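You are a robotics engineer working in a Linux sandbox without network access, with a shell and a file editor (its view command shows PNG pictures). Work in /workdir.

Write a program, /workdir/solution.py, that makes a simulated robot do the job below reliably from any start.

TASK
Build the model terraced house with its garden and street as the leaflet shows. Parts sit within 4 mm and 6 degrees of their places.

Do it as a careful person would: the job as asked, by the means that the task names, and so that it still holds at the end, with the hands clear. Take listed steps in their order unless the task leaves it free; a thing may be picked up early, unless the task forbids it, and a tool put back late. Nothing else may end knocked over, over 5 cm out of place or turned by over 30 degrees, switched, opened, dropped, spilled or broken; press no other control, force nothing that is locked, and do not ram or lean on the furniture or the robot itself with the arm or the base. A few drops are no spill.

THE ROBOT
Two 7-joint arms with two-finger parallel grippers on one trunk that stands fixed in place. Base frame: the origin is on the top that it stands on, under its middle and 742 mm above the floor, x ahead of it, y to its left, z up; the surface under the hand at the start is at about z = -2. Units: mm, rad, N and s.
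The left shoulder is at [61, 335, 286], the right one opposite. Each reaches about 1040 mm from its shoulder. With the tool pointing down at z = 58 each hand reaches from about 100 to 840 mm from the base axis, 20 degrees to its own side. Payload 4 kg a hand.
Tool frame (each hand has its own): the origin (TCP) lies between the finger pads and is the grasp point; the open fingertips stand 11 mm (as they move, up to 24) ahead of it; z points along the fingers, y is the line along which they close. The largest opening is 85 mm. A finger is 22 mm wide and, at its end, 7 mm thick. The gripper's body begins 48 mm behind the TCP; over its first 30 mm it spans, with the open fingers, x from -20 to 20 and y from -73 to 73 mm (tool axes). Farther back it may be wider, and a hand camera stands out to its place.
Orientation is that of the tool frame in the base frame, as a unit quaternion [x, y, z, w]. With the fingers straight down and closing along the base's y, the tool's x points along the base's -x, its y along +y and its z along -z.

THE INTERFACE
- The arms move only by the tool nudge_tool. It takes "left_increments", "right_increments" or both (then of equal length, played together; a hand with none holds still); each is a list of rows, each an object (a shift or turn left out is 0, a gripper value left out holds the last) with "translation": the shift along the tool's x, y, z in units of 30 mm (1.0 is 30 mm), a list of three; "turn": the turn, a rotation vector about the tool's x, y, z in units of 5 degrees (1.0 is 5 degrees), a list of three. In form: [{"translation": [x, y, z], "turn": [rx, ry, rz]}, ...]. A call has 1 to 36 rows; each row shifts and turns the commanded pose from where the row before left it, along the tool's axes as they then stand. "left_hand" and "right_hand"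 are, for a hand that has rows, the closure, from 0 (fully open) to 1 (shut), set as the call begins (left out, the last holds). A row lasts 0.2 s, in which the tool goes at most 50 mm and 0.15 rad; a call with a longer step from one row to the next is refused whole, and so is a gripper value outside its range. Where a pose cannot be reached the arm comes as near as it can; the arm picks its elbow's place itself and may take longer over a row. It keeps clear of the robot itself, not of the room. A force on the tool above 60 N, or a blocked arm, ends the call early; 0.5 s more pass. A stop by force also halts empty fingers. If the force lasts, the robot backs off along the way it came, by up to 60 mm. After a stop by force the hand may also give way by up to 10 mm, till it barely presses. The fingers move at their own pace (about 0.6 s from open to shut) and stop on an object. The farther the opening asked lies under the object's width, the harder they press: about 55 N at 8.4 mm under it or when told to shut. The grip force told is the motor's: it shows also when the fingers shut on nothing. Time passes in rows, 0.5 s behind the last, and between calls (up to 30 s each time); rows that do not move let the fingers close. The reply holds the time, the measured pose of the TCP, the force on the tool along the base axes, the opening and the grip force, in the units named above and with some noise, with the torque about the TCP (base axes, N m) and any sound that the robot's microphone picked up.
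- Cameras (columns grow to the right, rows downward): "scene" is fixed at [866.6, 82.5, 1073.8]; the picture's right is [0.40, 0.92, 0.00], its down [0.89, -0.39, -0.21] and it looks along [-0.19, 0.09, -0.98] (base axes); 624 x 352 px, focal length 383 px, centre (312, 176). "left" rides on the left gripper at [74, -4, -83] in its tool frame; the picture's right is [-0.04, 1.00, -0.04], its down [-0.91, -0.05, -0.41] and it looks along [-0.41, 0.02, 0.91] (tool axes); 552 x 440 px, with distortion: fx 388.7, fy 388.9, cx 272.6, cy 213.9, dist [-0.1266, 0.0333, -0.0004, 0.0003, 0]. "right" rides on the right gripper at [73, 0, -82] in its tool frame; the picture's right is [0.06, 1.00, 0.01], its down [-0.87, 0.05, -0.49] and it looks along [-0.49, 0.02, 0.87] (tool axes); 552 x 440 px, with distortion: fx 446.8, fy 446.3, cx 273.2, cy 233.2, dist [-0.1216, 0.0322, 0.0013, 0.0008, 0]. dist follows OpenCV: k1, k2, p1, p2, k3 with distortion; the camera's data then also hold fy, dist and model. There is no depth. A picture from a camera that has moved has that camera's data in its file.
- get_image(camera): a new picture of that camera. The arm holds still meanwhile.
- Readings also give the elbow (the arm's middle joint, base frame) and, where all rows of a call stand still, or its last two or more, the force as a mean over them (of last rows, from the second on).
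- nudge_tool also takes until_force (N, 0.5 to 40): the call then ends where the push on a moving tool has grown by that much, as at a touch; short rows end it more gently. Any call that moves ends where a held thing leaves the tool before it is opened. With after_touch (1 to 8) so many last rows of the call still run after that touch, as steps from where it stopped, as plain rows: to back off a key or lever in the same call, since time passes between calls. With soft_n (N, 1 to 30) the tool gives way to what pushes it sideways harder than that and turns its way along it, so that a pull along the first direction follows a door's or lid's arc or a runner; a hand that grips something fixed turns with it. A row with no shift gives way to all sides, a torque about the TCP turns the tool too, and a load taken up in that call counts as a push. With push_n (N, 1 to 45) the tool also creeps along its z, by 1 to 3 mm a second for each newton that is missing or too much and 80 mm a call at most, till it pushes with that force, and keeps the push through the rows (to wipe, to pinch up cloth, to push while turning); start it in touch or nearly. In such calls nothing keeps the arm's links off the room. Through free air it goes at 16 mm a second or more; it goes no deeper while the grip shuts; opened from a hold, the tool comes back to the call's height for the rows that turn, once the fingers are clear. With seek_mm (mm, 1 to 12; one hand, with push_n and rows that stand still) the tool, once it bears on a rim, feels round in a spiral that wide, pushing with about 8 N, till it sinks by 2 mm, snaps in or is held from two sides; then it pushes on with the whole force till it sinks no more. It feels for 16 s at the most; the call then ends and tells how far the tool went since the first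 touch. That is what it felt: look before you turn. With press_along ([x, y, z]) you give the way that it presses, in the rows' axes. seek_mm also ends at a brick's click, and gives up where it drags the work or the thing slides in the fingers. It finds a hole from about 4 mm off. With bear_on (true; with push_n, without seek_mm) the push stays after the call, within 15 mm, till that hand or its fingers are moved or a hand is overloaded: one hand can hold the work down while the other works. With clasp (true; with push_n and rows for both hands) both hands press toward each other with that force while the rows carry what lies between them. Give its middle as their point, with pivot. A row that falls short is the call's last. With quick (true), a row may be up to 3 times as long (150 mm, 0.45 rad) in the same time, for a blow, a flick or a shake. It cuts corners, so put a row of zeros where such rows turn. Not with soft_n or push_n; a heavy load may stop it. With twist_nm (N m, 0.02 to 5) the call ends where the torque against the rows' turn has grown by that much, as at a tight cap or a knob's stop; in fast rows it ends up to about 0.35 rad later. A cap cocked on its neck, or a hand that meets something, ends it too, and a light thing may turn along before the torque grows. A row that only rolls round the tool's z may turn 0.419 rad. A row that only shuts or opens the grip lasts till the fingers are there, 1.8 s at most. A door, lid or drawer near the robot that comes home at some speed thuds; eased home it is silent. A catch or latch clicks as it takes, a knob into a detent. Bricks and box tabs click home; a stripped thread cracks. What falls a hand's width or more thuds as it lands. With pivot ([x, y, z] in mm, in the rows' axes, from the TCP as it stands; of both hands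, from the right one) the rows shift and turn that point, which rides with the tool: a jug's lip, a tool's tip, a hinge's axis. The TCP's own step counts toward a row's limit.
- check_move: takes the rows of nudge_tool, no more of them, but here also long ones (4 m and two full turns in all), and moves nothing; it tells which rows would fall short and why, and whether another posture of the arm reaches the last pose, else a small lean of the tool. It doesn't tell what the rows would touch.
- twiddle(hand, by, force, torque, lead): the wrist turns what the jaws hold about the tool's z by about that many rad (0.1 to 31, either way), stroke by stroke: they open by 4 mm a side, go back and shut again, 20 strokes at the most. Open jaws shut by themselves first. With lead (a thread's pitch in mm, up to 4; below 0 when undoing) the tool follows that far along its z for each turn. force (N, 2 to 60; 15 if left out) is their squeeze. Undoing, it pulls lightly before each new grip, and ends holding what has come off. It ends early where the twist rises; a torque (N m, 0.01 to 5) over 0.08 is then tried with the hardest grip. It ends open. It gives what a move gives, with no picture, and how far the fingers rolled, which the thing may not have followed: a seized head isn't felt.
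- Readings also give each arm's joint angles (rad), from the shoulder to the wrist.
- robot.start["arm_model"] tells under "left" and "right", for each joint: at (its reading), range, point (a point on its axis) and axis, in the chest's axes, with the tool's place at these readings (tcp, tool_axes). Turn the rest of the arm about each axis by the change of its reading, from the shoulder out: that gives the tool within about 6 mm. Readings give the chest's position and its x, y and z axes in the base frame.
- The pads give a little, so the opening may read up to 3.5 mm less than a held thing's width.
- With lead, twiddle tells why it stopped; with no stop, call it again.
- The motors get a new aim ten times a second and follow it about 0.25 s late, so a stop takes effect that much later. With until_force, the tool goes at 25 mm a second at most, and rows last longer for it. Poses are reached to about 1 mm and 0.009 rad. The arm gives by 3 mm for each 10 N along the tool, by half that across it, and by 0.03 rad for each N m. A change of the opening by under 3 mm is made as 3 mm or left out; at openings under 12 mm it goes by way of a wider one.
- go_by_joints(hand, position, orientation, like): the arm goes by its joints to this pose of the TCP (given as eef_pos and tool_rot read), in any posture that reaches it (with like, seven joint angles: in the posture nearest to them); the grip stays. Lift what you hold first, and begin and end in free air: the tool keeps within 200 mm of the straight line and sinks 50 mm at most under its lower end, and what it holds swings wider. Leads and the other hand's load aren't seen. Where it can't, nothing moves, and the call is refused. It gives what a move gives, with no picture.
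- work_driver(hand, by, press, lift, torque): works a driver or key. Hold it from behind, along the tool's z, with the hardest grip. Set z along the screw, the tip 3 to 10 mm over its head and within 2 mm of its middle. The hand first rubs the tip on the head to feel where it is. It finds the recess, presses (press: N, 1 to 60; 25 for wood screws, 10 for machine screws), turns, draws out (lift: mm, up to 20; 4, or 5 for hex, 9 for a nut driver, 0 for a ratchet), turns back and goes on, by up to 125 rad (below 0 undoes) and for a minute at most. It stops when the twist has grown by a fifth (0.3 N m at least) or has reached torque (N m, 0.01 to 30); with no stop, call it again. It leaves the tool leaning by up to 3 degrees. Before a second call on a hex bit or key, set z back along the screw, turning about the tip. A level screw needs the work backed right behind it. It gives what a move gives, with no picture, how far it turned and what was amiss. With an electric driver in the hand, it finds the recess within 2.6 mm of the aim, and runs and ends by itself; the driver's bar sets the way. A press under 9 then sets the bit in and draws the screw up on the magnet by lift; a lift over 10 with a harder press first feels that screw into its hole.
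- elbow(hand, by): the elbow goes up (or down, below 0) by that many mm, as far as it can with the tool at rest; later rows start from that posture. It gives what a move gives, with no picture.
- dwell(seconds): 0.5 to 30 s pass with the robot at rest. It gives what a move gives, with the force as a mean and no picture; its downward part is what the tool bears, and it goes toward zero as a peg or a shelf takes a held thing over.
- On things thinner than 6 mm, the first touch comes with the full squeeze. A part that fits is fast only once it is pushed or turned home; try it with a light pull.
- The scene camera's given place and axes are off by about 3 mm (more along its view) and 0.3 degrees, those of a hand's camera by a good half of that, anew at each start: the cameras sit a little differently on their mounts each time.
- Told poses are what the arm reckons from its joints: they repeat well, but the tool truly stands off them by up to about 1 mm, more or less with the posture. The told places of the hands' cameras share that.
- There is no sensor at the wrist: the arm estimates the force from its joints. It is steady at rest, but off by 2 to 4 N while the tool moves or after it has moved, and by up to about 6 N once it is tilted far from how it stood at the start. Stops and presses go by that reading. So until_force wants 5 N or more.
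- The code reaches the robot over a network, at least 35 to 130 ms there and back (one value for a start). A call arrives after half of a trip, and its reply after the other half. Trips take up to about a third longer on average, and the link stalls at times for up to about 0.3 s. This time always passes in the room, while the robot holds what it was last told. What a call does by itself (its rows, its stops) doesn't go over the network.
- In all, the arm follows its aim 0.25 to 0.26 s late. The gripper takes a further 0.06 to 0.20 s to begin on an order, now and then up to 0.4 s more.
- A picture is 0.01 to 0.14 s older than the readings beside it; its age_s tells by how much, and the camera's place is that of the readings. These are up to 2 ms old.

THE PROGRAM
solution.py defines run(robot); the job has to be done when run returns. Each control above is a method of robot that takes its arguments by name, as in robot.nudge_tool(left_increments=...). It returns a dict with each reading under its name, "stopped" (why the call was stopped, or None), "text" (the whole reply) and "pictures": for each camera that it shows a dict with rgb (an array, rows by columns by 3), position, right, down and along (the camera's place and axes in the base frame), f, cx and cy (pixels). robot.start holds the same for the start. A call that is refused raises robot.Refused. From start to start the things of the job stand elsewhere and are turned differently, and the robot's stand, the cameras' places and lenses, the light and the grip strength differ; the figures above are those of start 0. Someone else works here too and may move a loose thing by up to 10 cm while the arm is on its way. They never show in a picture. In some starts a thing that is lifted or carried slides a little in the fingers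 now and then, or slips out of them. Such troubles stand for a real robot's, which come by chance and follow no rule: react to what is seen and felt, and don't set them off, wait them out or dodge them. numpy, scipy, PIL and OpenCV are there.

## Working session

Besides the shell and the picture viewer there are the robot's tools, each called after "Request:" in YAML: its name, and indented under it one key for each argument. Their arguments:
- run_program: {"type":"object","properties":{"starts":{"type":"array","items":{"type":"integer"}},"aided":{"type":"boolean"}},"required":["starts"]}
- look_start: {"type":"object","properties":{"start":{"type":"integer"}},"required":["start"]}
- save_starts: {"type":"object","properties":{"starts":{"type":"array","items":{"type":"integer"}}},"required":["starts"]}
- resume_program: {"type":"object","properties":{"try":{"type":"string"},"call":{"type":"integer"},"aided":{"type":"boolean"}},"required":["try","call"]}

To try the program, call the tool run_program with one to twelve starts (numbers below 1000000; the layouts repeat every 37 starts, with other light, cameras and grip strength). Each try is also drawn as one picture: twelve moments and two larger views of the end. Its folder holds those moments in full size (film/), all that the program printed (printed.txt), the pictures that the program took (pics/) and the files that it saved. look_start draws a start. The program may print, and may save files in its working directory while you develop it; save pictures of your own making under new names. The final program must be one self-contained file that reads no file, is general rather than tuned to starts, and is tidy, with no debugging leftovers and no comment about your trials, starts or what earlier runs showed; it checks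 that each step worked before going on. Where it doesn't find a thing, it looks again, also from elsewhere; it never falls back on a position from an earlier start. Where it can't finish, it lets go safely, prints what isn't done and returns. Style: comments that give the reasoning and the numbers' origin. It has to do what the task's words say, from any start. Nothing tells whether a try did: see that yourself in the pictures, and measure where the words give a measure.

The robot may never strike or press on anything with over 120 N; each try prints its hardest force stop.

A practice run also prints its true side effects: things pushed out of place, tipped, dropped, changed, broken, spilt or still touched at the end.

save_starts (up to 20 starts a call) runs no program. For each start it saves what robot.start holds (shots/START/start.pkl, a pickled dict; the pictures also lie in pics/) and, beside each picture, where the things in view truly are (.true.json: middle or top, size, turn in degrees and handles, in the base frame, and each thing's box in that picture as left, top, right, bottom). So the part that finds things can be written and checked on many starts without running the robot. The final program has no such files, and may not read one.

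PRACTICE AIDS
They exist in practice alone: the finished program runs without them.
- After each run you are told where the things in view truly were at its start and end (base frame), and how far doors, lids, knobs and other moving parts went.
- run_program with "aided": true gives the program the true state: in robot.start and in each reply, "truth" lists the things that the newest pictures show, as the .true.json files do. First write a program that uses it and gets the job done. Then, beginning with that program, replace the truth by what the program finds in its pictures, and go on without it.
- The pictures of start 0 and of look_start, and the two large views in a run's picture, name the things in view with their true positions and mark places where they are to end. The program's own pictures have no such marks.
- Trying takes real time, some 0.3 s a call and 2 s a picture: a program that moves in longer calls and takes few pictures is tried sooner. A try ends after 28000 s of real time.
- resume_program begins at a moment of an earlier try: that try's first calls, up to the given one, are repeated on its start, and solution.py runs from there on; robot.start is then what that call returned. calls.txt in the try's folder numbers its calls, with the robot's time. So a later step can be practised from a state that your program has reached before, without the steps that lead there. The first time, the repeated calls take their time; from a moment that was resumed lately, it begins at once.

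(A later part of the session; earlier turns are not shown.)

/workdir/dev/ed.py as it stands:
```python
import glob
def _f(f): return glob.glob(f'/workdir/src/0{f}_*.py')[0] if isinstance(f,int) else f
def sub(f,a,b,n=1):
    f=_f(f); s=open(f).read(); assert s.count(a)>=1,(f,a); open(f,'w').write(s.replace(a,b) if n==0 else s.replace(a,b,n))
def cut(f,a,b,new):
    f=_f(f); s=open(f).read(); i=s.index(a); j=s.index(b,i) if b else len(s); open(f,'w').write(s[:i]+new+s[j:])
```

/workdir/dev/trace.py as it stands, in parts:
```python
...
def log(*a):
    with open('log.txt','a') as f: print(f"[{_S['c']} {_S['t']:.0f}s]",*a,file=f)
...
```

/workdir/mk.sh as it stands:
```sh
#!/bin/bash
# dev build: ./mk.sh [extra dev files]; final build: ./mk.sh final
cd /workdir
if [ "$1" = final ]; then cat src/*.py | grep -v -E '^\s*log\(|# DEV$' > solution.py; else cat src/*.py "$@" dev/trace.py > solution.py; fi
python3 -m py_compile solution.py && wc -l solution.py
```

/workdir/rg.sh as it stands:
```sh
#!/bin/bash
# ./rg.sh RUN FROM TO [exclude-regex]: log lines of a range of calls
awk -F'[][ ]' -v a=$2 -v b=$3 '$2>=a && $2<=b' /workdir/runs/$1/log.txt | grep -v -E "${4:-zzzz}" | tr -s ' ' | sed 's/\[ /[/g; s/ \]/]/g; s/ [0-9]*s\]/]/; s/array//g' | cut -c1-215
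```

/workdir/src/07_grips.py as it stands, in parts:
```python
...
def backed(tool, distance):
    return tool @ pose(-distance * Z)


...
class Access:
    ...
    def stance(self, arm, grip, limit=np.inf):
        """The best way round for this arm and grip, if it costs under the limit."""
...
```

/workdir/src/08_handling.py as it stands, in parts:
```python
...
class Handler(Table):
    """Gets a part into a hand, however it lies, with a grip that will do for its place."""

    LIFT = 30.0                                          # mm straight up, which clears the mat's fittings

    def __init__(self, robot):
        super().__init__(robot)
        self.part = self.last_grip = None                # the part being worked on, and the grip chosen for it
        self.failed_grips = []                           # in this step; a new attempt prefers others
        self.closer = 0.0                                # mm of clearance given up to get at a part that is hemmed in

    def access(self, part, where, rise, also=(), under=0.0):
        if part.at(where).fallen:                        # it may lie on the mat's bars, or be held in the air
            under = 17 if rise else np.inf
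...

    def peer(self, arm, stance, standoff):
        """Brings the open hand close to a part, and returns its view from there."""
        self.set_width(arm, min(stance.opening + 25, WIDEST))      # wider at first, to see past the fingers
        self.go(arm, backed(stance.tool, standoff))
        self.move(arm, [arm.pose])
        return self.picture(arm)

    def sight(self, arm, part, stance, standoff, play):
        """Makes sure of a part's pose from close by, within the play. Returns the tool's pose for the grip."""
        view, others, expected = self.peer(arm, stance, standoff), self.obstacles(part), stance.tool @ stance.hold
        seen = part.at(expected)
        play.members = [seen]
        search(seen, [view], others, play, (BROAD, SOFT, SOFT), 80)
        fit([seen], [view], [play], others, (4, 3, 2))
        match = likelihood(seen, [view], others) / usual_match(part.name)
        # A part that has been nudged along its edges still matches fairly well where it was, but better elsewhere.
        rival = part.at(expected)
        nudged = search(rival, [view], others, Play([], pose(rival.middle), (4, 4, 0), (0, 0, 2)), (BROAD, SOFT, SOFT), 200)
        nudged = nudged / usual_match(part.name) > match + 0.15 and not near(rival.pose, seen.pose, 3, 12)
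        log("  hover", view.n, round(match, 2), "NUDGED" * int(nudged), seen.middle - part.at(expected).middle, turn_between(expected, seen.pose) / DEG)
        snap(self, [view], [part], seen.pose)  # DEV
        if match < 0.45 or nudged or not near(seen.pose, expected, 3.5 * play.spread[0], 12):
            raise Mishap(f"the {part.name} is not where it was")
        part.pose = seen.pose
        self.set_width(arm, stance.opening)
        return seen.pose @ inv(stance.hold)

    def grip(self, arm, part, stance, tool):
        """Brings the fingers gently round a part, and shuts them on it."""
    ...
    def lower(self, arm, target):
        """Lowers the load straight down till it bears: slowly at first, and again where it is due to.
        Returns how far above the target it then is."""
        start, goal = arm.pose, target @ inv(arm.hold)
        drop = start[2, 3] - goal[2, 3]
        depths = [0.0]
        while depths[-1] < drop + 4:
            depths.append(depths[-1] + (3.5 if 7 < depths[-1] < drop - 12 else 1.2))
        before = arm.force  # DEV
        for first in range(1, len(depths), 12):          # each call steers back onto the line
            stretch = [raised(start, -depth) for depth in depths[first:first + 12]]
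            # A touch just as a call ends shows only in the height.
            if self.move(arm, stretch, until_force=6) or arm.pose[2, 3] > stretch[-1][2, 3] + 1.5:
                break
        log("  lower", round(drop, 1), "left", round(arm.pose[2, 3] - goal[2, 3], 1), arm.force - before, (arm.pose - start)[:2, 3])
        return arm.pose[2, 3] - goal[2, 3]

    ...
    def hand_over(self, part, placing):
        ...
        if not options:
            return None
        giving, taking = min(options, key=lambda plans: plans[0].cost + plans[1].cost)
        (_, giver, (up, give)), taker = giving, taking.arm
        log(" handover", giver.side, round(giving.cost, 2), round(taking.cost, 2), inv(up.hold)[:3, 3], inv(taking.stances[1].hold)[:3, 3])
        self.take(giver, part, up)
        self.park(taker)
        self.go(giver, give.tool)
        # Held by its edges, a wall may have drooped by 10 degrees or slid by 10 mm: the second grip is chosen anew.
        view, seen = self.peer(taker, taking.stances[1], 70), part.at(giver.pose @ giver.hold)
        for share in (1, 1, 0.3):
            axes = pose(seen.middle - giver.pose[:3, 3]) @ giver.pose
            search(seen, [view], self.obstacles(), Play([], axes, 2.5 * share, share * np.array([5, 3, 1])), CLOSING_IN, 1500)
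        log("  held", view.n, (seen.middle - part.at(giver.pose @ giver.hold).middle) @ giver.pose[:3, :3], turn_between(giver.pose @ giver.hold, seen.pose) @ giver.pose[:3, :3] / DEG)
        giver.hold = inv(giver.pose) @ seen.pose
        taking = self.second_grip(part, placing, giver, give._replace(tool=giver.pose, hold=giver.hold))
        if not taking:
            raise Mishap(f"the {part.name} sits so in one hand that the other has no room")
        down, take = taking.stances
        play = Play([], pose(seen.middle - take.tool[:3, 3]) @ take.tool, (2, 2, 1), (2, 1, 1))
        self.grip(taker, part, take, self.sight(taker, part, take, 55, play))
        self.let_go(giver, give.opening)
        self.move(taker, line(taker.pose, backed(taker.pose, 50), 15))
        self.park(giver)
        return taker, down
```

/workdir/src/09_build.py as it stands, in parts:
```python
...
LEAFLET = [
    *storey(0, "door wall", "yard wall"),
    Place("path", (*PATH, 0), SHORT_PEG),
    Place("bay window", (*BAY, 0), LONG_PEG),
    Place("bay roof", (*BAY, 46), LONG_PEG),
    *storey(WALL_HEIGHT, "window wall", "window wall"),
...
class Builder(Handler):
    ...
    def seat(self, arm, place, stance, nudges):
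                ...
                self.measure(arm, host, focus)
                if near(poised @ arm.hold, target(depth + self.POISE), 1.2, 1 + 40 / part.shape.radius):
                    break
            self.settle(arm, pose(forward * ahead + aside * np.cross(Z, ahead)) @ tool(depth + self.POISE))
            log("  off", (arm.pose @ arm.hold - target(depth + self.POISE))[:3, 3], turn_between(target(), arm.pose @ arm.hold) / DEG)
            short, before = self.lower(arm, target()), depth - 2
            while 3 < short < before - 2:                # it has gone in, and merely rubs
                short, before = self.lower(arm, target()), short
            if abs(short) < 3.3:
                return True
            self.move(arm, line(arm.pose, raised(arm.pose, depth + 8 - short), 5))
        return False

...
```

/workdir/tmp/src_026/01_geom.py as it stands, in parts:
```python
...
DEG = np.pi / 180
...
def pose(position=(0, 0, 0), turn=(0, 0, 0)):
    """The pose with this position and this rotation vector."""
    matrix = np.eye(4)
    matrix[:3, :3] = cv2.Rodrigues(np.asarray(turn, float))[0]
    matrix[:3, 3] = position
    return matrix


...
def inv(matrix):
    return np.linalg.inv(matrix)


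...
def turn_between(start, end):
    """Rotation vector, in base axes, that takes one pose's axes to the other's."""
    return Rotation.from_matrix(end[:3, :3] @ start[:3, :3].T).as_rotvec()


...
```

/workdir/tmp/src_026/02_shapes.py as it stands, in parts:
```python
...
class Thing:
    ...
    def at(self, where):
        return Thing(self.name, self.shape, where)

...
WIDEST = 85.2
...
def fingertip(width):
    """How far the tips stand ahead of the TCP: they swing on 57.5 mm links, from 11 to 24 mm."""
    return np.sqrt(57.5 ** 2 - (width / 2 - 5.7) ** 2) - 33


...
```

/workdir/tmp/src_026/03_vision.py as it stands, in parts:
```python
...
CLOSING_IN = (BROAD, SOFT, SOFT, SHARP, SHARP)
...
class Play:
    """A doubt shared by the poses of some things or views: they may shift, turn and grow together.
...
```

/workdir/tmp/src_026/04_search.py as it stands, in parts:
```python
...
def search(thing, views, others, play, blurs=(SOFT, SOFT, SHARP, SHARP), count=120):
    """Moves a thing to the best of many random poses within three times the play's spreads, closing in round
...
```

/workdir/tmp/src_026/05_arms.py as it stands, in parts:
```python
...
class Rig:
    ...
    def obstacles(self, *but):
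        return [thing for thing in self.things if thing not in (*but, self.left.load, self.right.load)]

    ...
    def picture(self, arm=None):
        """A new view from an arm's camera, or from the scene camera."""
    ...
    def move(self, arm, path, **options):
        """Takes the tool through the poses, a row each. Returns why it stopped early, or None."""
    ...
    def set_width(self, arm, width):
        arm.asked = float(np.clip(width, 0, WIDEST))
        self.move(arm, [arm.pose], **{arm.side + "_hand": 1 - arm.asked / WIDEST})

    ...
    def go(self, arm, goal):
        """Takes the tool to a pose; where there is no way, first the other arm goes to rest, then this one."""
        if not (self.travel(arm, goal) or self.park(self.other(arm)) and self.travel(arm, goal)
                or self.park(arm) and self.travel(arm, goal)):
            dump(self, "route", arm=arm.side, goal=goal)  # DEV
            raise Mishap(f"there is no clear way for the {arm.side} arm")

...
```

View /workdir/tmp/a.png

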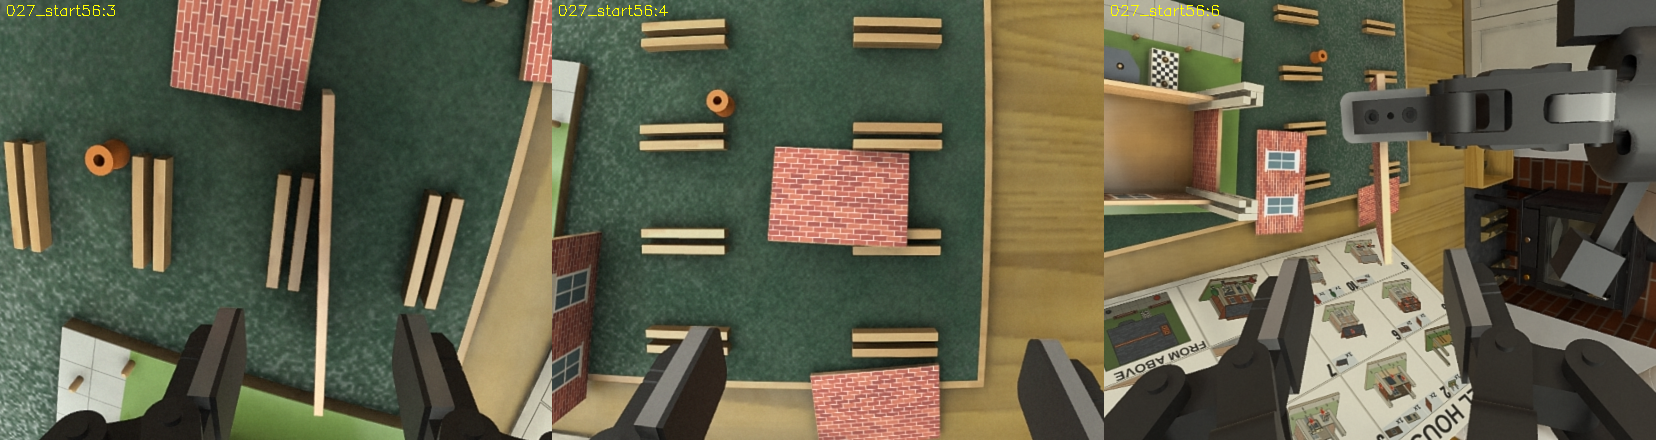

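```bash
cd /workdir && n=$(grep -n -E "left -(3\.[3-9]|[4-9])" runs/025_start16/log.txt | head -1 | cut -d: -f1); sed -n "$((n-12)),$((n+14))p" runs/025_start16/log.txt | tr -s ' ' | sed 's/\[ /[/g; s/ \]/]/g; s/ [0-9]*s\]/]/; s/array//g' | cut -c1-215
```

```text
[510] lower 66.0 left 0.8 [1.4 0.2 2.4] [0.1 0.]
[514] in place window wall 105 1.03 [0.9 -0.34 0.37]
[519] == window wall
[523] review window wall 1.0 1.06 [0.17 0.21 -0.08] 107
[523] plan right [483.24 -154.87 33.7] w 4 tip [0. 0. 41.8] cost 0.0 0.0 z [0. 0. -1.]
[528] hover 108 1.05 [-0.96 -0.84 0.] [0. 0. -0.03]
[531] shut 3.6 3.8 [-0.08 -0.18 0.02]
[536] watch -3.68 [-361.6 0. 146.1]
[539] measure 109 part [-0.29 -1.01 -6.87] [0.55 -0.16 -0.] host [-0.12 0.1 0.06] -0.11 side [-2.65 -0.14 -4.94] g [0.69 0.93 0.92 0.86 0.86] m [0.64 0.52 0.5 0.]
[542] measure 111 part [-0.32 -1.16 -7.02] [0.52 -0.15 0.] host [-0.21 -0.21 0.05] -0.01 side [-0.91 -1. -5.42] g [0.7 0.95 0.97 0.87 0.88] m [0.68 0.45 0.5 0.]
[542] off [-0.17 -0.05 0.37] [0.2 -0.11 0.14]
[543] lower 66.1 left 54.5 [1.2 1.6 -0.2] [-0.2 -0.2]
[546] lower 54.5 left -3.4 [0.2 -3.5 3.7] [0. -0.2]
[550] measure 113 part [-0.41 -1.08 -6.93] [0.52 -0.15 0.] host [-0.55 1.01 -0.15] -0.08 side [-1.7 -0.55 -5.39] g [0.65 0.87 0.87 0.79 0.79] m [0.59 0.42 0.52 0.]
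[553] off [0.12 0.29 -0.48] [-0.05 -0.15 -0.03]
[554] lower 65.3 left 56.0 [-0.6 1.1 1.4] [0.3 -0.5]
[555] lower 56.0 left 55.6 [0.2 0.1 -0.1] [-0.2 -0.4]
[559] measure 115 part [-0.4 -1.25 -7.04] [0.54 -0.17 -0.] host [-0.33 0.12 0.04] 0.08 side [-3.01 -0.78 -5.19] g [0.73 0.95 0.98 0.88 0.86] m [0.7 0.45 0.52 0.]
[563] off [-0.38 -1.74 -0.04] [-0.08 0.09 -0.11]
[565] lower 65.7 left 15.3 [1.1 -0.1 0.9] [-0.2 -0.3]
[567] lower 15.3 left -5.3 [0.5 1.6 2.1] [-0.2 0.]
[571] measure 117 part [-0.29 -1.16 -7.28] [0.61 -0.18 -0.] host [-0.7 -0.76 0.07] 0.33 side [-2.57 -0.67 -5.43] g [0.58 0.75 0.74 0.68 0.68] m [0.51 0.36 0.51 0.]
[574] measure 119 part [-0.12 -0.44 -7.12] [1.05 -0.31 -0.] host [0.31 -0.32 0.13] -0.07 side [-1.85 -0.55 -5.14] g [0.72 0.93 0.97 0.87 0.87] m [0.71 0.46 0.52 0.]
[575] off [0.05 1.25 0.01] [-0.3 -0.03 0.05]
[576] lower 65.8 left 57.1 [-0.7 -0.6 1.2] [0.1 -0.1]
[577] lower 57.1 left 56.3 [-0.9 0.4 0.4] [-0.2 -0.7]
[583] watch -3.48 [-148.35 256.95 119.87]
```

```bash
cd /workdir/dev && python3 - <<'E'
from ed import *
cut(8,"    def peer(self","        seen = part.at(expected)",'''    def sight(self, arm, part, stance, standoff, play):
        """Brings the open hand close to a part, and makes sure of the part's pose from there, within the play.
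        Returns the tool's pose for the grip."""
        self.set_width(arm, min(stance.opening + 25, WIDEST))      # wider at first, to see past the fingers
        self.go(arm, backed(stance.tool, standoff))
        self.move(arm, [arm.pose])
        view, others, expected = self.picture(arm), self.obstacles(part), stance.tool @ stance.hold
''')
cut(8,"        # Held by its edges, a wall may","        giver.hold = inv(giver.pose) @ seen.pose",'''        # Held by its edges, a wall may have drooped by 10 degrees or slid by 10 mm: the second grip is chosen anew.
        view, seen = self.picture(giver), part.at(giver.pose @ giver.hold)
        for share in (1, 1, 0.3):
            play = Play([], backed(giver.pose, -fingertip(giver.width)), np.multiply(share, (3, 0.3, 1)), 3 * share)
            match = search(seen, [view], self.obstacles(), play, CLOSING_IN, 1500)
        log("  held", view.n, round(match, 2), (seen.middle - part.at(giver.pose @ giver.hold).middle) @ giver.pose[:3, :3], turn_between(giver.pose @ giver.hold, seen.pose) @ giver.pose[:3, :3] / DEG)
''')
sub(8,'''(2, 2, 1), (2, 1, 1))
        self.grip(taker, part, take, self.sight(taker, part, take, 55, play))''','''(2.5, 2.5, 0.5), (3, 1, 1))
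        self.grip(taker, part, take, self.sight(taker, part, take, 70, play))''')
sub(8,"        while depths[-1] < drop + 4:\n","        while depths[-1] < drop + self.OVERSHOOT:\n")
sub(8,'''clears the mat's fittings
''','''clears the mat's fittings
    OVERSHOOT = 9.0                                      # mm past its target that a load is lowered, feeling for it
''')
sub(9,"            if abs(short) < 3.3:\n","            if 1.5 - self.OVERSHOOT < short < 3.3:\n")
E
cd .. && cat > tmp/t.py <<'E'
TOPPLE=lambda g:[(0,2,7,9),(1,3,8,9),(0,2,3,10)][int(g.scale*1e4)%3]
del LEAFLET[11:]
E
./mk.sh dev/topple.py tmp/t.py
```

```text
2342 solution.py
```

Request:
run_program:
  starts: [49,57,58,40,43,46,47,48]

```text
start 49: the program ran to its end; ended at 1718 s after 1093 calls; force stops 0; side effects: none; picture: runs/028_start49/film.png
truly, at the start (base frame, mm): model house plot middle [517.0, 88.0, 70.0], turned 169.0 degrees; yard wall middle [567.0, -136.0, 32.0], turned -96.0 degrees; front door wall middle [391.0, -130.0, 32.0], turned 91.0 degrees; two window wall middle [634.0, -151.0, 32.0], turned 86.0 degrees; two window wall middle [463.0, -127.0, 32.0], turned -96.0 degrees; plain brick wall middle [550.0, -292.0, 32.0], turned -87.0 degrees; plain brick wall middle [582.0, -310.0, 32.0], turned -90.0 degrees; plain brick wall middle [371.0, -284.0, 32.0], turned -85.0 degrees; plain brick wall middle [436.0, -294.0, 32.0], turned -98.0 degrees; bay window middle [683.0, 64.0, 22.0], turned -105.0 degrees; bay roof middle [625.0, 329.0, 5.0], turned -12.0 degrees; slate roof middle [436.0, 304.0, 42.0], turned -15.0 degrees; chimney stack middle [615.0, 379.0, 11.0], turned -129.0 degrees; chimney pot middle [652.0, -263.0, 9.0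], turned -64.0 degrees; chimney pot middle [658.0, 271.0, 9.0], turned 71.0 degrees; tiled path middle [690.0, 543.0, -3.0], turned -74.0 degrees
truly, at the end (base frame, mm): model house plot middle [517.0, 88.0, 70.0], turned 169.0 degrees; yard wall middle [501.0, 2.0, 43.0], turned -11.0 degrees; front door wall middle [520.0, 98.0, 43.0], turned 169.0 degrees; two window wall middle [520.0, 98.0, 107.0], turned 169.0 degrees; two window wall middle [500.0, 2.0, 107.0], turned 169.0 degrees; plain brick wall middle [442.0, 63.0, 43.0], turned 79.0 degrees; plain brick wall middle [577.0, 37.0, 43.0], turned -101.0 degrees; plain brick wall middle [577.0, 36.0, 107.0], turned -101.0 degrees; plain brick wall middle [442.0, 62.0, 107.0], turned 79.0 degrees; bay roof middle [497.0, 119.0, 62.0], turned 169.0 degrees; slate roof middle [436.0, 305.0, 42.0], turned -15.0 degrees; chimney stack middle [616.0, 379.0, 11.0], turned -129.0 degrees; chimney pot middle [652.0, -263.0, 9.0], turned -64.0 degrees; chimney pot middle [658.0, 271.0, 9.0], turned 71.0 degrees; garden railing middle [717.0, 129.0, 15.0], turned 162.0 degrees; garden railing middle [667.0, 224.0, 15.0], turned -118.0 degrees
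The house is built.
real 2299 cpu 395 sim 1718 pics 221

start 57: the program ran to its end; ended at 2590 s after 1705 calls; force stops 0; side effects: none; picture: runs/028_start57/film.png
truly, at the start (base frame, mm): model house plot middle [565.0, 52.0, 69.0], turned 89.0 degrees; yard wall middle [445.0, -148.0, 30.0], turned 72.0 degrees; front door wall middle [593.0, -146.0, 30.0], turned 86.0 degrees; two window wall middle [675.0, -169.0, 30.0], turned -91.0 degrees; two window wall middle [515.0, -162.0, 30.0], turned -85.0 degrees; plain brick wall middle [601.0, -314.0, 30.0], turned 89.0 degrees; plain brick wall middle [673.0, -315.0, 30.0], turned -91.0 degrees; plain brick wall middle [436.0, -318.0, 30.0], turned -83.0 degrees; plain brick wall middle [512.0, -313.0, 30.0], turned -87.0 degrees; bay window middle [665.0, 232.0, 21.0], turned -91.0 degrees; bay roof middle [750.0, 132.0, 3.0], turned -28.0 degrees; slate roof middle [468.0, 293.0, 41.0], turned -16.0 degrees; chimney stack middle [654.0, 404.0, 10.0], turned -144.0 degrees; chimney pot middle [641.0, -277.0, 7.0], turned -66.0 degrees; chimney pot middle [626.0, -167.0, 7.0], turned 103.0 degrees; tiled path middle [681.0, 552.0, -5.0], turned 119.0 degrees
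truly, at the end (base frame, mm): model house plot middle [566.0, 52.0, 69.0], turned 89.0 degrees; yard wall middle [477.0, 54.0, 42.0], turned 89.0 degrees; front door wall middle [575.0, 52.0, 42.0], turned 89.0 degrees; two window wall middle [675.0, -169.0, 30.0], turned -91.0 degrees; two window wall middle [515.0, -162.0, 30.0], turned -85.0 degrees; plain brick wall middle [602.0, -314.0, 30.0], turned 89.0 degrees; plain brick wall middle [524.0, -16.0, 42.0], turned 179.0 degrees; plain brick wall middle [437.0, -318.0, 30.0], turned -83.0 degrees; plain brick wall middle [528.0, 122.0, 42.0], turned 179.0 degrees; bay window middle [665.0, 232.0, 21.0], turned -91.0 degrees; bay roof middle [750.0, 132.0, 3.0], turned -28.0 degrees; slate roof middle [468.0, 293.0, 41.0], turned -16.0 degrees; chimney stack middle [654.0, 404.0, 10.0], turned -144.0 degrees; chimney pot middle [641.0, -277.0, 7.0], turned -66.0 degrees; chimney pot middle [625.0, -167.0, 7.0], turned 103.0 degrees; tiled path middle [614.0, 36.0, 20.0], turned -128.0 degrees
gave up path
Not finished: dev limit. Not in place: path, bay window, bay roof, plain wall, plain wall, window wall, window wall.
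real 3075 cpu 738 sim 2590 pics 371

start 58: the program ran to its end; ended at 1425 s after 904 calls; force stops 0; side effects: none; picture: runs/028_start58/film.png
truly, at the start (base frame, mm): model house plot middle [518.0, 46.0, 72.0], turned 88.0 degrees; yard wall middle [376.0, -146.0, 35.0], turned -94.0 degrees; front door wall middle [599.0, -175.0, 35.0], turned 85.0 degrees; two window wall middle [541.0, -171.0, 35.0], turned -96.0 degrees; two window wall middle [441.0, -181.0, 35.0], turned -78.0 degrees; plain brick wall middle [518.0, -311.0, 35.0], turned -95.0 degrees; plain brick wall middle [598.0, -326.0, 35.0], turned -95.0 degrees; plain brick wall middle [363.0, -296.0, 35.0], turned -92.0 degrees; plain brick wall middle [434.0, -325.0, 35.0], turned -82.0 degrees; bay window middle [583.0, 197.0, 25.0], turned -55.0 degrees; bay roof middle [623.0, 312.0, 9.0], turned -23.0 degrees; slate roof middle [462.0, 270.0, 45.0], turned -16.0 degrees; chimney stack middle [600.0, 380.0, 15.0], turned 86.0 degrees; chimney pot middle [624.0, -235.0, 12.0], turned 124.0 degrees; chimney pot middle [565.0, -178.0, 12.0], turned 30.0 degrees; tiled path middle [543.0, 465.0, 8.0], turned 159.0 degrees
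truly, at the end (base frame, mm): model house plot middle [519.0, 46.0, 72.0], turned 88.0 degrees; yard wall middle [432.0, 49.0, 46.0], turned -92.0 degrees; front door wall middle [528.0, 45.0, 46.0], turned 88.0 degrees; two window wall middle [529.0, 45.0, 109.0], turned 88.0 degrees; two window wall middle [431.0, 48.0, 109.0], turned -92.0 degrees; plain brick wall middle [483.0, 115.0, 46.0], turned -2.0 degrees; plain brick wall middle [478.0, -20.0, 46.0], turned 179.0 degrees; plain brick wall middle [482.0, 115.0, 109.0], turned -2.0 degrees; plain brick wall middle [477.0, -20.0, 109.0], turned -2.0 degrees; bay window middle [544.0, 71.0, 37.0], turned 88.0 degrees; bay roof middle [545.0, 70.0, 64.0], turned 88.0 degrees; slate roof middle [462.0, 270.0, 45.0], turned -16.0 degrees; chimney stack middle [600.0, 380.0, 15.0], turned 86.0 degrees; chimney pot middle [624.0, -235.0, 12.0], turned 124.0 degrees; chimney pot middle [565.0, -178.0, 12.0], turned 30.0 degrees; tiled path middle [552.0, 12.0, 20.0], turned 88.0 degrees
The house is built.
real 1973 cpu 295 sim 1425 pics 187

start 40: the program ran to its end; ended at 1599 s after 1015 calls; force stops 0; side effects: none; picture: runs/028_start40/film.png
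truly, at the start (base frame, mm): model house plot middle [565.0, 85.0, 71.0], turned 89.0 degrees; yard wall middle [451.0, -131.0, 34.0], turned -87.0 degrees; front door wall middle [589.0, -126.0, 34.0], turned 92.0 degrees; two window wall middle [671.0, -132.0, 34.0], turned -90.0 degrees; two window wall middle [532.0, -133.0, 34.0], turned -90.0 degrees; plain brick wall middle [586.0, -263.0, 34.0], turned -104.0 degrees; plain brick wall middle [672.0, -274.0, 34.0], turned -90.0 degrees; plain brick wall middle [437.0, -268.0, 34.0], turned -82.0 degrees; plain brick wall middle [520.0, -287.0, 34.0], turned -78.0 degrees; bay window middle [711.0, 147.0, 24.0], turned -68.0 degrees; bay roof middle [696.0, 309.0, 8.0], turned -119.0 degrees; slate roof middle [499.0, 316.0, 44.0], turned 132.0 degrees; chimney stack middle [607.0, 400.0, 14.0], turned -121.0 degrees; chimney pot middle [561.0, -78.0, 11.0], turned 70.0 degrees; chimney pot middle [617.0, 247.0, 11.0], turned -109.0 degrees; tiled path middle [609.0, 480.0, 7.0], turned -15.0 degrees
truly, at the end (base frame, mm): model house plot middle [565.0, 85.0, 71.0], turned 90.0 degrees; yard wall middle [479.0, 86.0, 45.0], turned -90.0 degrees; front door wall middle [575.0, 84.0, 45.0], turned 90.0 degrees; two window wall middle [479.0, 86.0, 108.0], turned 90.0 degrees; two window wall middle [575.0, 84.0, 108.0], turned -91.0 degrees; plain brick wall middle [527.0, 18.0, 45.0], turned 180.0 degrees; plain brick wall middle [528.0, 153.0, 45.0], turned 180.0 degrees; plain brick wall middle [528.0, 153.0, 108.0], turned 180.0 degrees; plain brick wall middle [526.0, 17.0, 108.0], turned 179.0 degrees; bay window middle [590.0, 110.0, 36.0], turned 89.0 degrees; bay roof middle [591.0, 110.0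, 63.0], turned 90.0 degrees; slate roof middle [499.0, 316.0, 44.0], turned 132.0 degrees; chimney stack middle [607.0, 400.0, 14.0], turned -121.0 degrees; chimney pot middle [559.0, -78.0, 11.0], turned 71.0 degrees; chimney pot middle [617.0, 247.0, 11.0], turned -109.0 degrees; tiled path middle [599.0, 51.0, 19.0], turned -90.0 degrees
The house is built.
real 2187 cpu 340 sim 1599 pics 202

start 43: the program ran to its end; ended at 3208 s after 2059 calls; force stops 0; side effects: none; picture: runs/028_start43/film.png
truly, at the start (base frame, mm): model house plot middle [516.0, 40.0, 73.0], turned 82.0 degrees; yard wall middle [493.0, -193.0, 34.0], turned 88.0 degrees; front door wall middle [539.0, -183.0, 34.0], turned -91.0 degrees; two window wall middle [422.0, -190.0, 34.0], turned 88.0 degrees; two window wall middle [612.0, -192.0, 34.0], turned -86.0 degrees; plain brick wall middle [536.0, -349.0, 34.0], turned -99.0 degrees; plain brick wall middle [603.0, -357.0, 34.0], turned -75.0 degrees; plain brick wall middle [404.0, -343.0, 34.0], turned -94.0 degrees; plain brick wall middle [506.0, -332.0, 34.0], turned -103.0 degrees; bay window middle [553.0, 191.0, 25.0], turned -5.0 degrees; bay roof middle [665.0, 14.0, 7.0], turned -13.0 degrees; slate roof middle [404.0, 273.0, 45.0], turned 177.0 degrees; chimney stack middle [587.0, 345.0, 14.0], turned -107.0 degrees; chimney pot middle [677.0, -254.0, 11.0], turned -119.0 degrees; chimney pot middle [621.0, 207.0, 11.0], turned -161.0 degrees; tiled path middle [631.0, 450.0, 7.0], turned 176.0 degrees
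truly, at the end (base frame, mm): model house plot middle [515.0, 40.0, 73.0], turned 82.0 degrees; yard wall middle [427.0, 51.0, 46.0], turned -98.0 degrees; front door wall middle [526.0, 38.0, 46.0], turned 82.0 degrees; two window wall middle [525.0, 38.0, 110.0], turned -98.0 degrees; two window wall middle [427.0, 52.0, 110.0], turned 82.0 degrees; plain brick wall middle [466.0, -24.0, 110.0], turned -8.0 degrees; plain brick wall middle [467.0, -24.0, 46.0], turned 172.0 degrees; plain brick wall middle [486.0, 114.0, 46.0], turned 172.0 degrees; plain brick wall middle [485.0, 113.0, 110.0], turned -8.0 degrees; bay window middle [545.0, 63.0, 37.0], turned 82.0 degrees; bay roof middle [545.0, 63.0, 65.0], turned 83.0 degrees; slate roof middle [404.0, 273.0, 45.0], turned 177.0 degrees; chimney stack middle [587.0, 344.0, 14.0], turned -107.0 degrees; chimney pot middle [677.0, -254.0, 11.0], turned -119.0 degrees; chimney pot middle [609.0, 185.0, 11.0], turned -168.0 degrees; tiled path middle [546.0, 1.0, 19.0], turned 82.0 degrees
The house is built.
real 4065 cpu 1010 sim 3208 pics 429

start 46: the program ran to its end; ended at 2861 s after 1833 calls; force stops 0; side effects: none; picture: runs/028_start46/film.png
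truly, at the start (base frame, mm): model house plot middle [539.0, 149.0, 75.0], turned 83.0 degrees; yard wall middle [603.0, -76.0, 37.0], turned -95.0 degrees; front door wall middle [639.0, -87.0, 37.0], turned -85.0 degrees; two window wall middle [432.0, -53.0, 37.0], turned -107.0 degrees; two window wall middle [517.0, -76.0, 37.0], turned -93.0 degrees; plain brick wall middle [592.0, -218.0, 37.0], turned -93.0 degrees; plain brick wall middle [651.0, -227.0, 37.0], turned -93.0 degrees; plain brick wall middle [456.0, -198.0, 37.0], turned -85.0 degrees; plain brick wall middle [493.0, -202.0, 37.0], turned -88.0 degrees; bay window middle [659.0, 364.0, 28.0], turned -66.0 degrees; bay roof middle [608.0, 376.0, 10.0], turned -109.0 degrees; slate roof middle [509.0, 381.0, 48.0], turned 90.0 degrees; chimney stack middle [640.0, 440.0, 17.0], turned 144.0 degrees; chimney pot middle [554.0, -105.0, 14.0], turned 33.0 degrees; tiled path middle [558.0, 558.0, 10.0], turned -118.0 degrees; garden railing middle [739.0, 395.0, 20.0], turned 97.0 degrees
truly, at the end (base frame, mm): model house plot middle [538.0, 151.0, 75.0], turned 83.0 degrees; yard wall middle [451.0, 162.0, 48.0], turned -97.0 degrees; front door wall middle [547.0, 150.0, 48.0], turned 83.0 degrees; two window wall middle [450.0, 162.0, 112.0], turned -97.0 degrees; two window wall middle [547.0, 149.0, 112.0], turned -97.0 degrees; plain brick wall middle [490.0, 88.0, 112.0], turned -7.0 degrees; plain brick wall middle [507.0, 223.0, 112.0], turned 173.0 degrees; plain brick wall middle [507.0, 223.0, 48.0], turned 173.0 degrees; plain brick wall middle [491.0, 87.0, 48.0], turned 173.0 degrees; bay window middle [566.0, 174.0, 39.0], turned 83.0 degrees; bay roof middle [567.0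, 174.0, 67.0], turned 83.0 degrees; slate roof middle [508.0, 381.0, 48.0], turned 90.0 degrees; chimney stack middle [640.0, 440.0, 17.0], turned 144.0 degrees; chimney pot middle [554.0, -105.0, 14.0], turned 33.0 degrees; chimney pot middle [679.0, -59.0, 14.0], turned -113.0 degrees; tiled path middle [569.0, 113.0, 22.0], turned -97.0 degrees
The house is built.
real 3473 cpu 631 sim 2860 pics 376

start 47: the program ran to its end; ended at 1459 s after 1000 calls; force stops 0; side effects: none; picture: runs/028_start47/film.png
truly, at the start (base frame, mm): model house plot middle [541.0, 67.0, 76.0], turned 92.0 degrees; yard wall middle [600.0, -125.0, 39.0], turned 92.0 degrees; front door wall middle [446.0, -133.0, 39.0], turned -80.0 degrees; two window wall middle [669.0, -133.0, 39.0], turned -88.0 degrees; two window wall middle [530.0, -127.0, 39.0], turned -88.0 degrees; plain brick wall middle [576.0, -270.0, 39.0], turned -71.0 degrees; plain brick wall middle [659.0, -265.0, 39.0], turned -83.0 degrees; plain brick wall middle [479.0, -268.0, 39.0], turned -94.0 degrees; plain brick wall middle [534.0, -269.0, 39.0], turned -88.0 degrees; bay window middle [608.0, 281.0, 29.0], turned 172.0 degrees; bay roof middle [624.0, 340.0, 13.0], turned -54.0 degrees; slate roof middle [419.0, 292.0, 49.0], turned -178.0 degrees; chimney stack middle [421.0, 409.0, 19.0], turned -1.0 degrees; chimney pot middle [702.0, 139.0, 16.0], turned 4.0 degrees; chimney pot middle [680.0, 306.0, 16.0], turned -141.0 degrees; tiled path middle [560.0, 523.0, 10.0], turned 153.0 degrees
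truly, at the end (base frame, mm): model house plot middle [539.0, 67.0, 76.0], turned 92.0 degrees; yard wall middle [453.0, 64.0, 50.0], turned -88.0 degrees; front door wall middle [549.0, 68.0, 50.0], turned 92.0 degrees; two window wall middle [453.0, 63.0, 113.0], turned 92.0 degrees; two window wall middle [549.0, 67.0, 113.0], turned 92.0 degrees; plain brick wall middle [503.0, -1.0, 50.0], turned -178.0 degrees; plain brick wall middle [503.0, -1.0, 113.0], turned -178.0 degrees; plain brick wall middle [498.0, 133.0, 50.0], turned 2.0 degrees; plain brick wall middle [498.0, 133.0, 113.0], turned -178.0 degrees; bay window middle [563.0, 95.0, 41.0], turned 92.0 degrees; bay roof middle [564.0, 94.0, 68.0], turned 92.0 degrees; slate roof middle [418.0, 293.0, 49.0], turned -178.0 degrees; chimney stack middle [421.0, 410.0, 19.0], turned -1.0 degrees; chimney pot middle [701.0, 138.0, 16.0], turned 4.0 degrees; chimney pot middle [679.0, 305.0, 16.0], turned -141.0 degrees; tiled path middle [576.0, 36.0, 24.0], turned -88.0 degrees
The house is built.
real 1983 cpu 248 sim 1459 pics 208

start 48: the program ran to its end; ended at 1414 s after 911 calls; force stops 0; side effects: none; picture: runs/028_start48/film.png
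truly, at the start (base frame, mm): model house plot middle [540.0, 93.0, 70.0], turned -172.0 degrees; yard wall middle [655.0, -160.0, 32.0], turned -88.0 degrees; front door wall middle [434.0, -127.0, 32.0], turned -84.0 degrees; two window wall middle [528.0, -131.0, 32.0], turned 85.0 degrees; two window wall middle [572.0, -130.0, 32.0], turned 65.0 degrees; plain brick wall middle [601.0, -276.0, 32.0], turned -91.0 degrees; plain brick wall middle [655.0, -288.0, 32.0], turned -95.0 degrees; plain brick wall middle [445.0, -269.0, 32.0], turned 85.0 degrees; plain brick wall middle [515.0, -275.0, 32.0], turned 85.0 degrees; bay window middle [776.0, 286.0, 23.0], turned 122.0 degrees; bay roof middle [785.0, 353.0, 6.0], turned 1.0 degrees; slate roof middle [491.0, 334.0, 43.0], turned 130.0 degrees; chimney stack middle [650.0, 470.0, 12.0], turned -22.0 degrees; chimney pot middle [706.0, -132.0, 10.0], turned -64.0 degrees; chimney pot middle [753.0, 208.0, 10.0], turned 173.0 degrees; tiled path middle [752.0, 442.0, 5.0], turned -7.0 degrees
truly, at the end (base frame, mm): model house plot middle [539.0, 93.0, 70.0], turned -172.0 degrees; yard wall middle [551.0, 6.0, 44.0], turned 8.0 degrees; front door wall middle [538.0, 103.0, 44.0], turned -172.0 degrees; two window wall middle [538.0, 102.0, 107.0], turned -172.0 degrees; two window wall middle [551.0, 6.0, 107.0], turned -172.0 degrees; plain brick wall middle [612.0, 63.0, 107.0], turned 98.0 degrees; plain brick wall middle [477.0, 45.0, 44.0], turned -82.0 degrees; plain brick wall middle [476.0, 45.0, 107.0], turned 98.0 degrees; plain brick wall middle [613.0, 64.0, 44.0], turned -82.0 degrees; bay roof middle [509.0, 115.0, 62.0], turned -172.0 degrees; slate roof middle [491.0, 334.0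, 43.0], turned 130.0 degrees; chimney stack middle [650.0, 470.0, 12.0], turned -22.0 degrees; chimney pot middle [704.0, -132.0, 10.0], turned -64.0 degrees; chimney pot middle [752.0, 207.0, 10.0], turned 172.0 degrees; tiled path middle [567.0, 132.0, 17.0], turned -172.0 degrees; garden railing middle [737.0, 129.0, 15.0], turned 23.0 degrees
The house is built.
real 1936 cpu 258 sim 1414 pics 184
```

```bash
cd /workdir && ./mk.sh; for s in 49 58 40 47 48 43 46; do echo "== $s"; grep MISHAP runs/028_start$s/log.txt | grep -v purpose | sed 's/ [0-9]*s\] MISHAP/]/' | cut -c1-90 | tr '\n' ';'; echo; done; c=$(grep "== path" runs/028_start57/log.txt | head -1 | sed 's/\[\([0-9]*\).*/\1/'); ./rg.sh 028_start57 $c 3000 "measure|off |watch|walls" | cut -c1-150 | head -70
```

```text
2306 solution.py
== 49
[484] the bay roof has slipped out;[720] the plain wall has slipped out;
== 58
[618] the plain wall is not where it was;
== 40
[335] the fingers did not get a proper hold of the door wall;[734] the plain wall is not where it was;
== 47
[583] the plain wall is not where it was;[787] the window wall is not where it was;
== 48

== 43
[209] the fingers did not get a proper hold of the plain wall;[406] the plain wall has slipped out;[567] the plain wall is not where it was;[758] the fingers did not get a proper hold of the plain wall;[1466] the fingers did not get a proper hold of the plain wall;
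== 46
[439] the path has slipped out;[494] no hand can bring the path to its place;[693] no hand can bring the path to its place;[869] no hand can bring the path to its place;[1200] the plain wall has slipped out;[1275] the plain wall is not where it was;[1353] the fingers did not get a proper hold of the plain wall;[1487] the plain wall is not where it was;[1492] the plain wall has slipped out;
[551] == path
[555] review path 1.0 1.34 [0.21 0.19 0.31] 109
[555] plan left [681.79 551.8 -4.28] w 26 tip [0. 8.34 2.06] cost 0.05 0.31 z [-0.09 0. -1.]
[560] hover 110 1.35 [-1.57 -0.55 0.] [-0. -0. -0.22]
[563] ground -1.13
[565] shut 25.5 25.6 [-0.3 0.21 -0.17]
[568] MISHAP the path has slipped out
[593] house 111 0.55 [0.62 -0.91 -0.48]
[593] in place path 111 0.04 [-1.78 2.26 -0.63]
[619] find path (([659.51, 72.47, 23.14]), ([-0.99, -0.07, -0.1]), 0.44)
[641] find path (([465.88, 50.45, 34.85]), ([0.24, -0.96, -0.12]), 0.38)
[719] find path (([340.14, 104.7 , 11.55]), ([0.07, 1. , -0.06]), 0.44)
[719] == path
[741] find path (([660.55, 72.63, 21.01]), ([0.99, -0.06, 0.08]), 0.42)
[763] find path (([657.43, -11. , 28.53]), ([0.11, -0.99, -0.03]), 0.35)
[841] find path (([344.86, 114.32, 15.06]), ([-0.05, 0.97, -0.25]), 0.47)
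[841] MISHAP no path is to be found
[863] house 173 0.54 [0.21 0.14 -0.35]
[863] == path
[885] find path (([658.55, 26.82, 18.96]), ([-0.97, 0.22, 0.05]), 0.41)
[907] find path (([614.9 , 36.44, 16.68]), ([0., 0., 1.]), 0.6)
[985] find path (([340.51, 108.36, 11.87]), ([0.05, 1. , -0.04]), 0.49)
[985] MISHAP no path is to be found
[1007] house 206 0.54 [-0.17 0.18 -0.7]
[1007] == path
[1029] find path (([658.04, -19.18, 21.75]), ([-1. , -0.03, 0.09]), 0.44)
[1051] find path (([657.49, -13.09, 24.81]), ([0.07, -1. , -0.01]), 0.32)
[1129] find path (([614.5 , 36.58, 16.23]), ([0., 0., 1.]), 0.55)
[1129] MISHAP no path is to be found
[1151] house 239 0.56 [0.16 -0.46 0.53]
[1151] == path
[1173] find path (([658.32, -19.03, 20.56]), ([0.99, 0.03, 0.12]), 0.43)
[1195] find path (([465.44, 53.4 , 34.1]), ([0.01, 0.99, 0.11]), 0.36)
[1273] find path (([614.59, 37.15, 16.7]), ([0., 0., 1.]), 0.57)
[1273] MISHAP no path is to be found
[1295] house 272 0.56 [-0.2 0.21 -0.02]
[1295] == path
[1317] find path (([659.24, 3.57, 20.04]), ([0.99, 0.12, 0.1]), 0.46)
[1339] find path (([610.42, 42.71, 30.62]), ([-0.05, -0.98, -0.21]), 0.37)
[1417] find path (([614.52, 37.12, 16.45]), ([0., 0., 1.]), 0.54)
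[1417] MISHAP no path is to be found
[1439] house 305 0.56 [-0.13 -0.2 0.17]
[1439] == path
[1461] find path (([660.3 , 72.94, 22.42]), ([-0.99, 0.07, 0.07]), 0.42)
[1483] find path (([610.01, 43.33, 30.93]), ([-0.03, 0.98, 0.21]), 0.33)
[1561] find path (([339.96, 118.41, 9.71]), ([-0.05, 1. , 0.05]), 0.46)
[1561] MISHAP no path is to be found
[1583] house 338 0.57 [0.13 0.18 0.2]
[1583] == path
[1605] find path (([659.28, 3.81, 21.32]), ([-0.99, -0.11, 0.08]), 0.43)
[1627] find path (([466.63, 52.84, 35.57]), ([-0.25, -0.96, 0.11]), 0.35)
[1705] find path (([614.9 , 37.17, 17.08]), ([0., 0., 1.]), 0.55)
[1705] MISHAP no path is to be found
[1705] GAVE UP path dev limit
```

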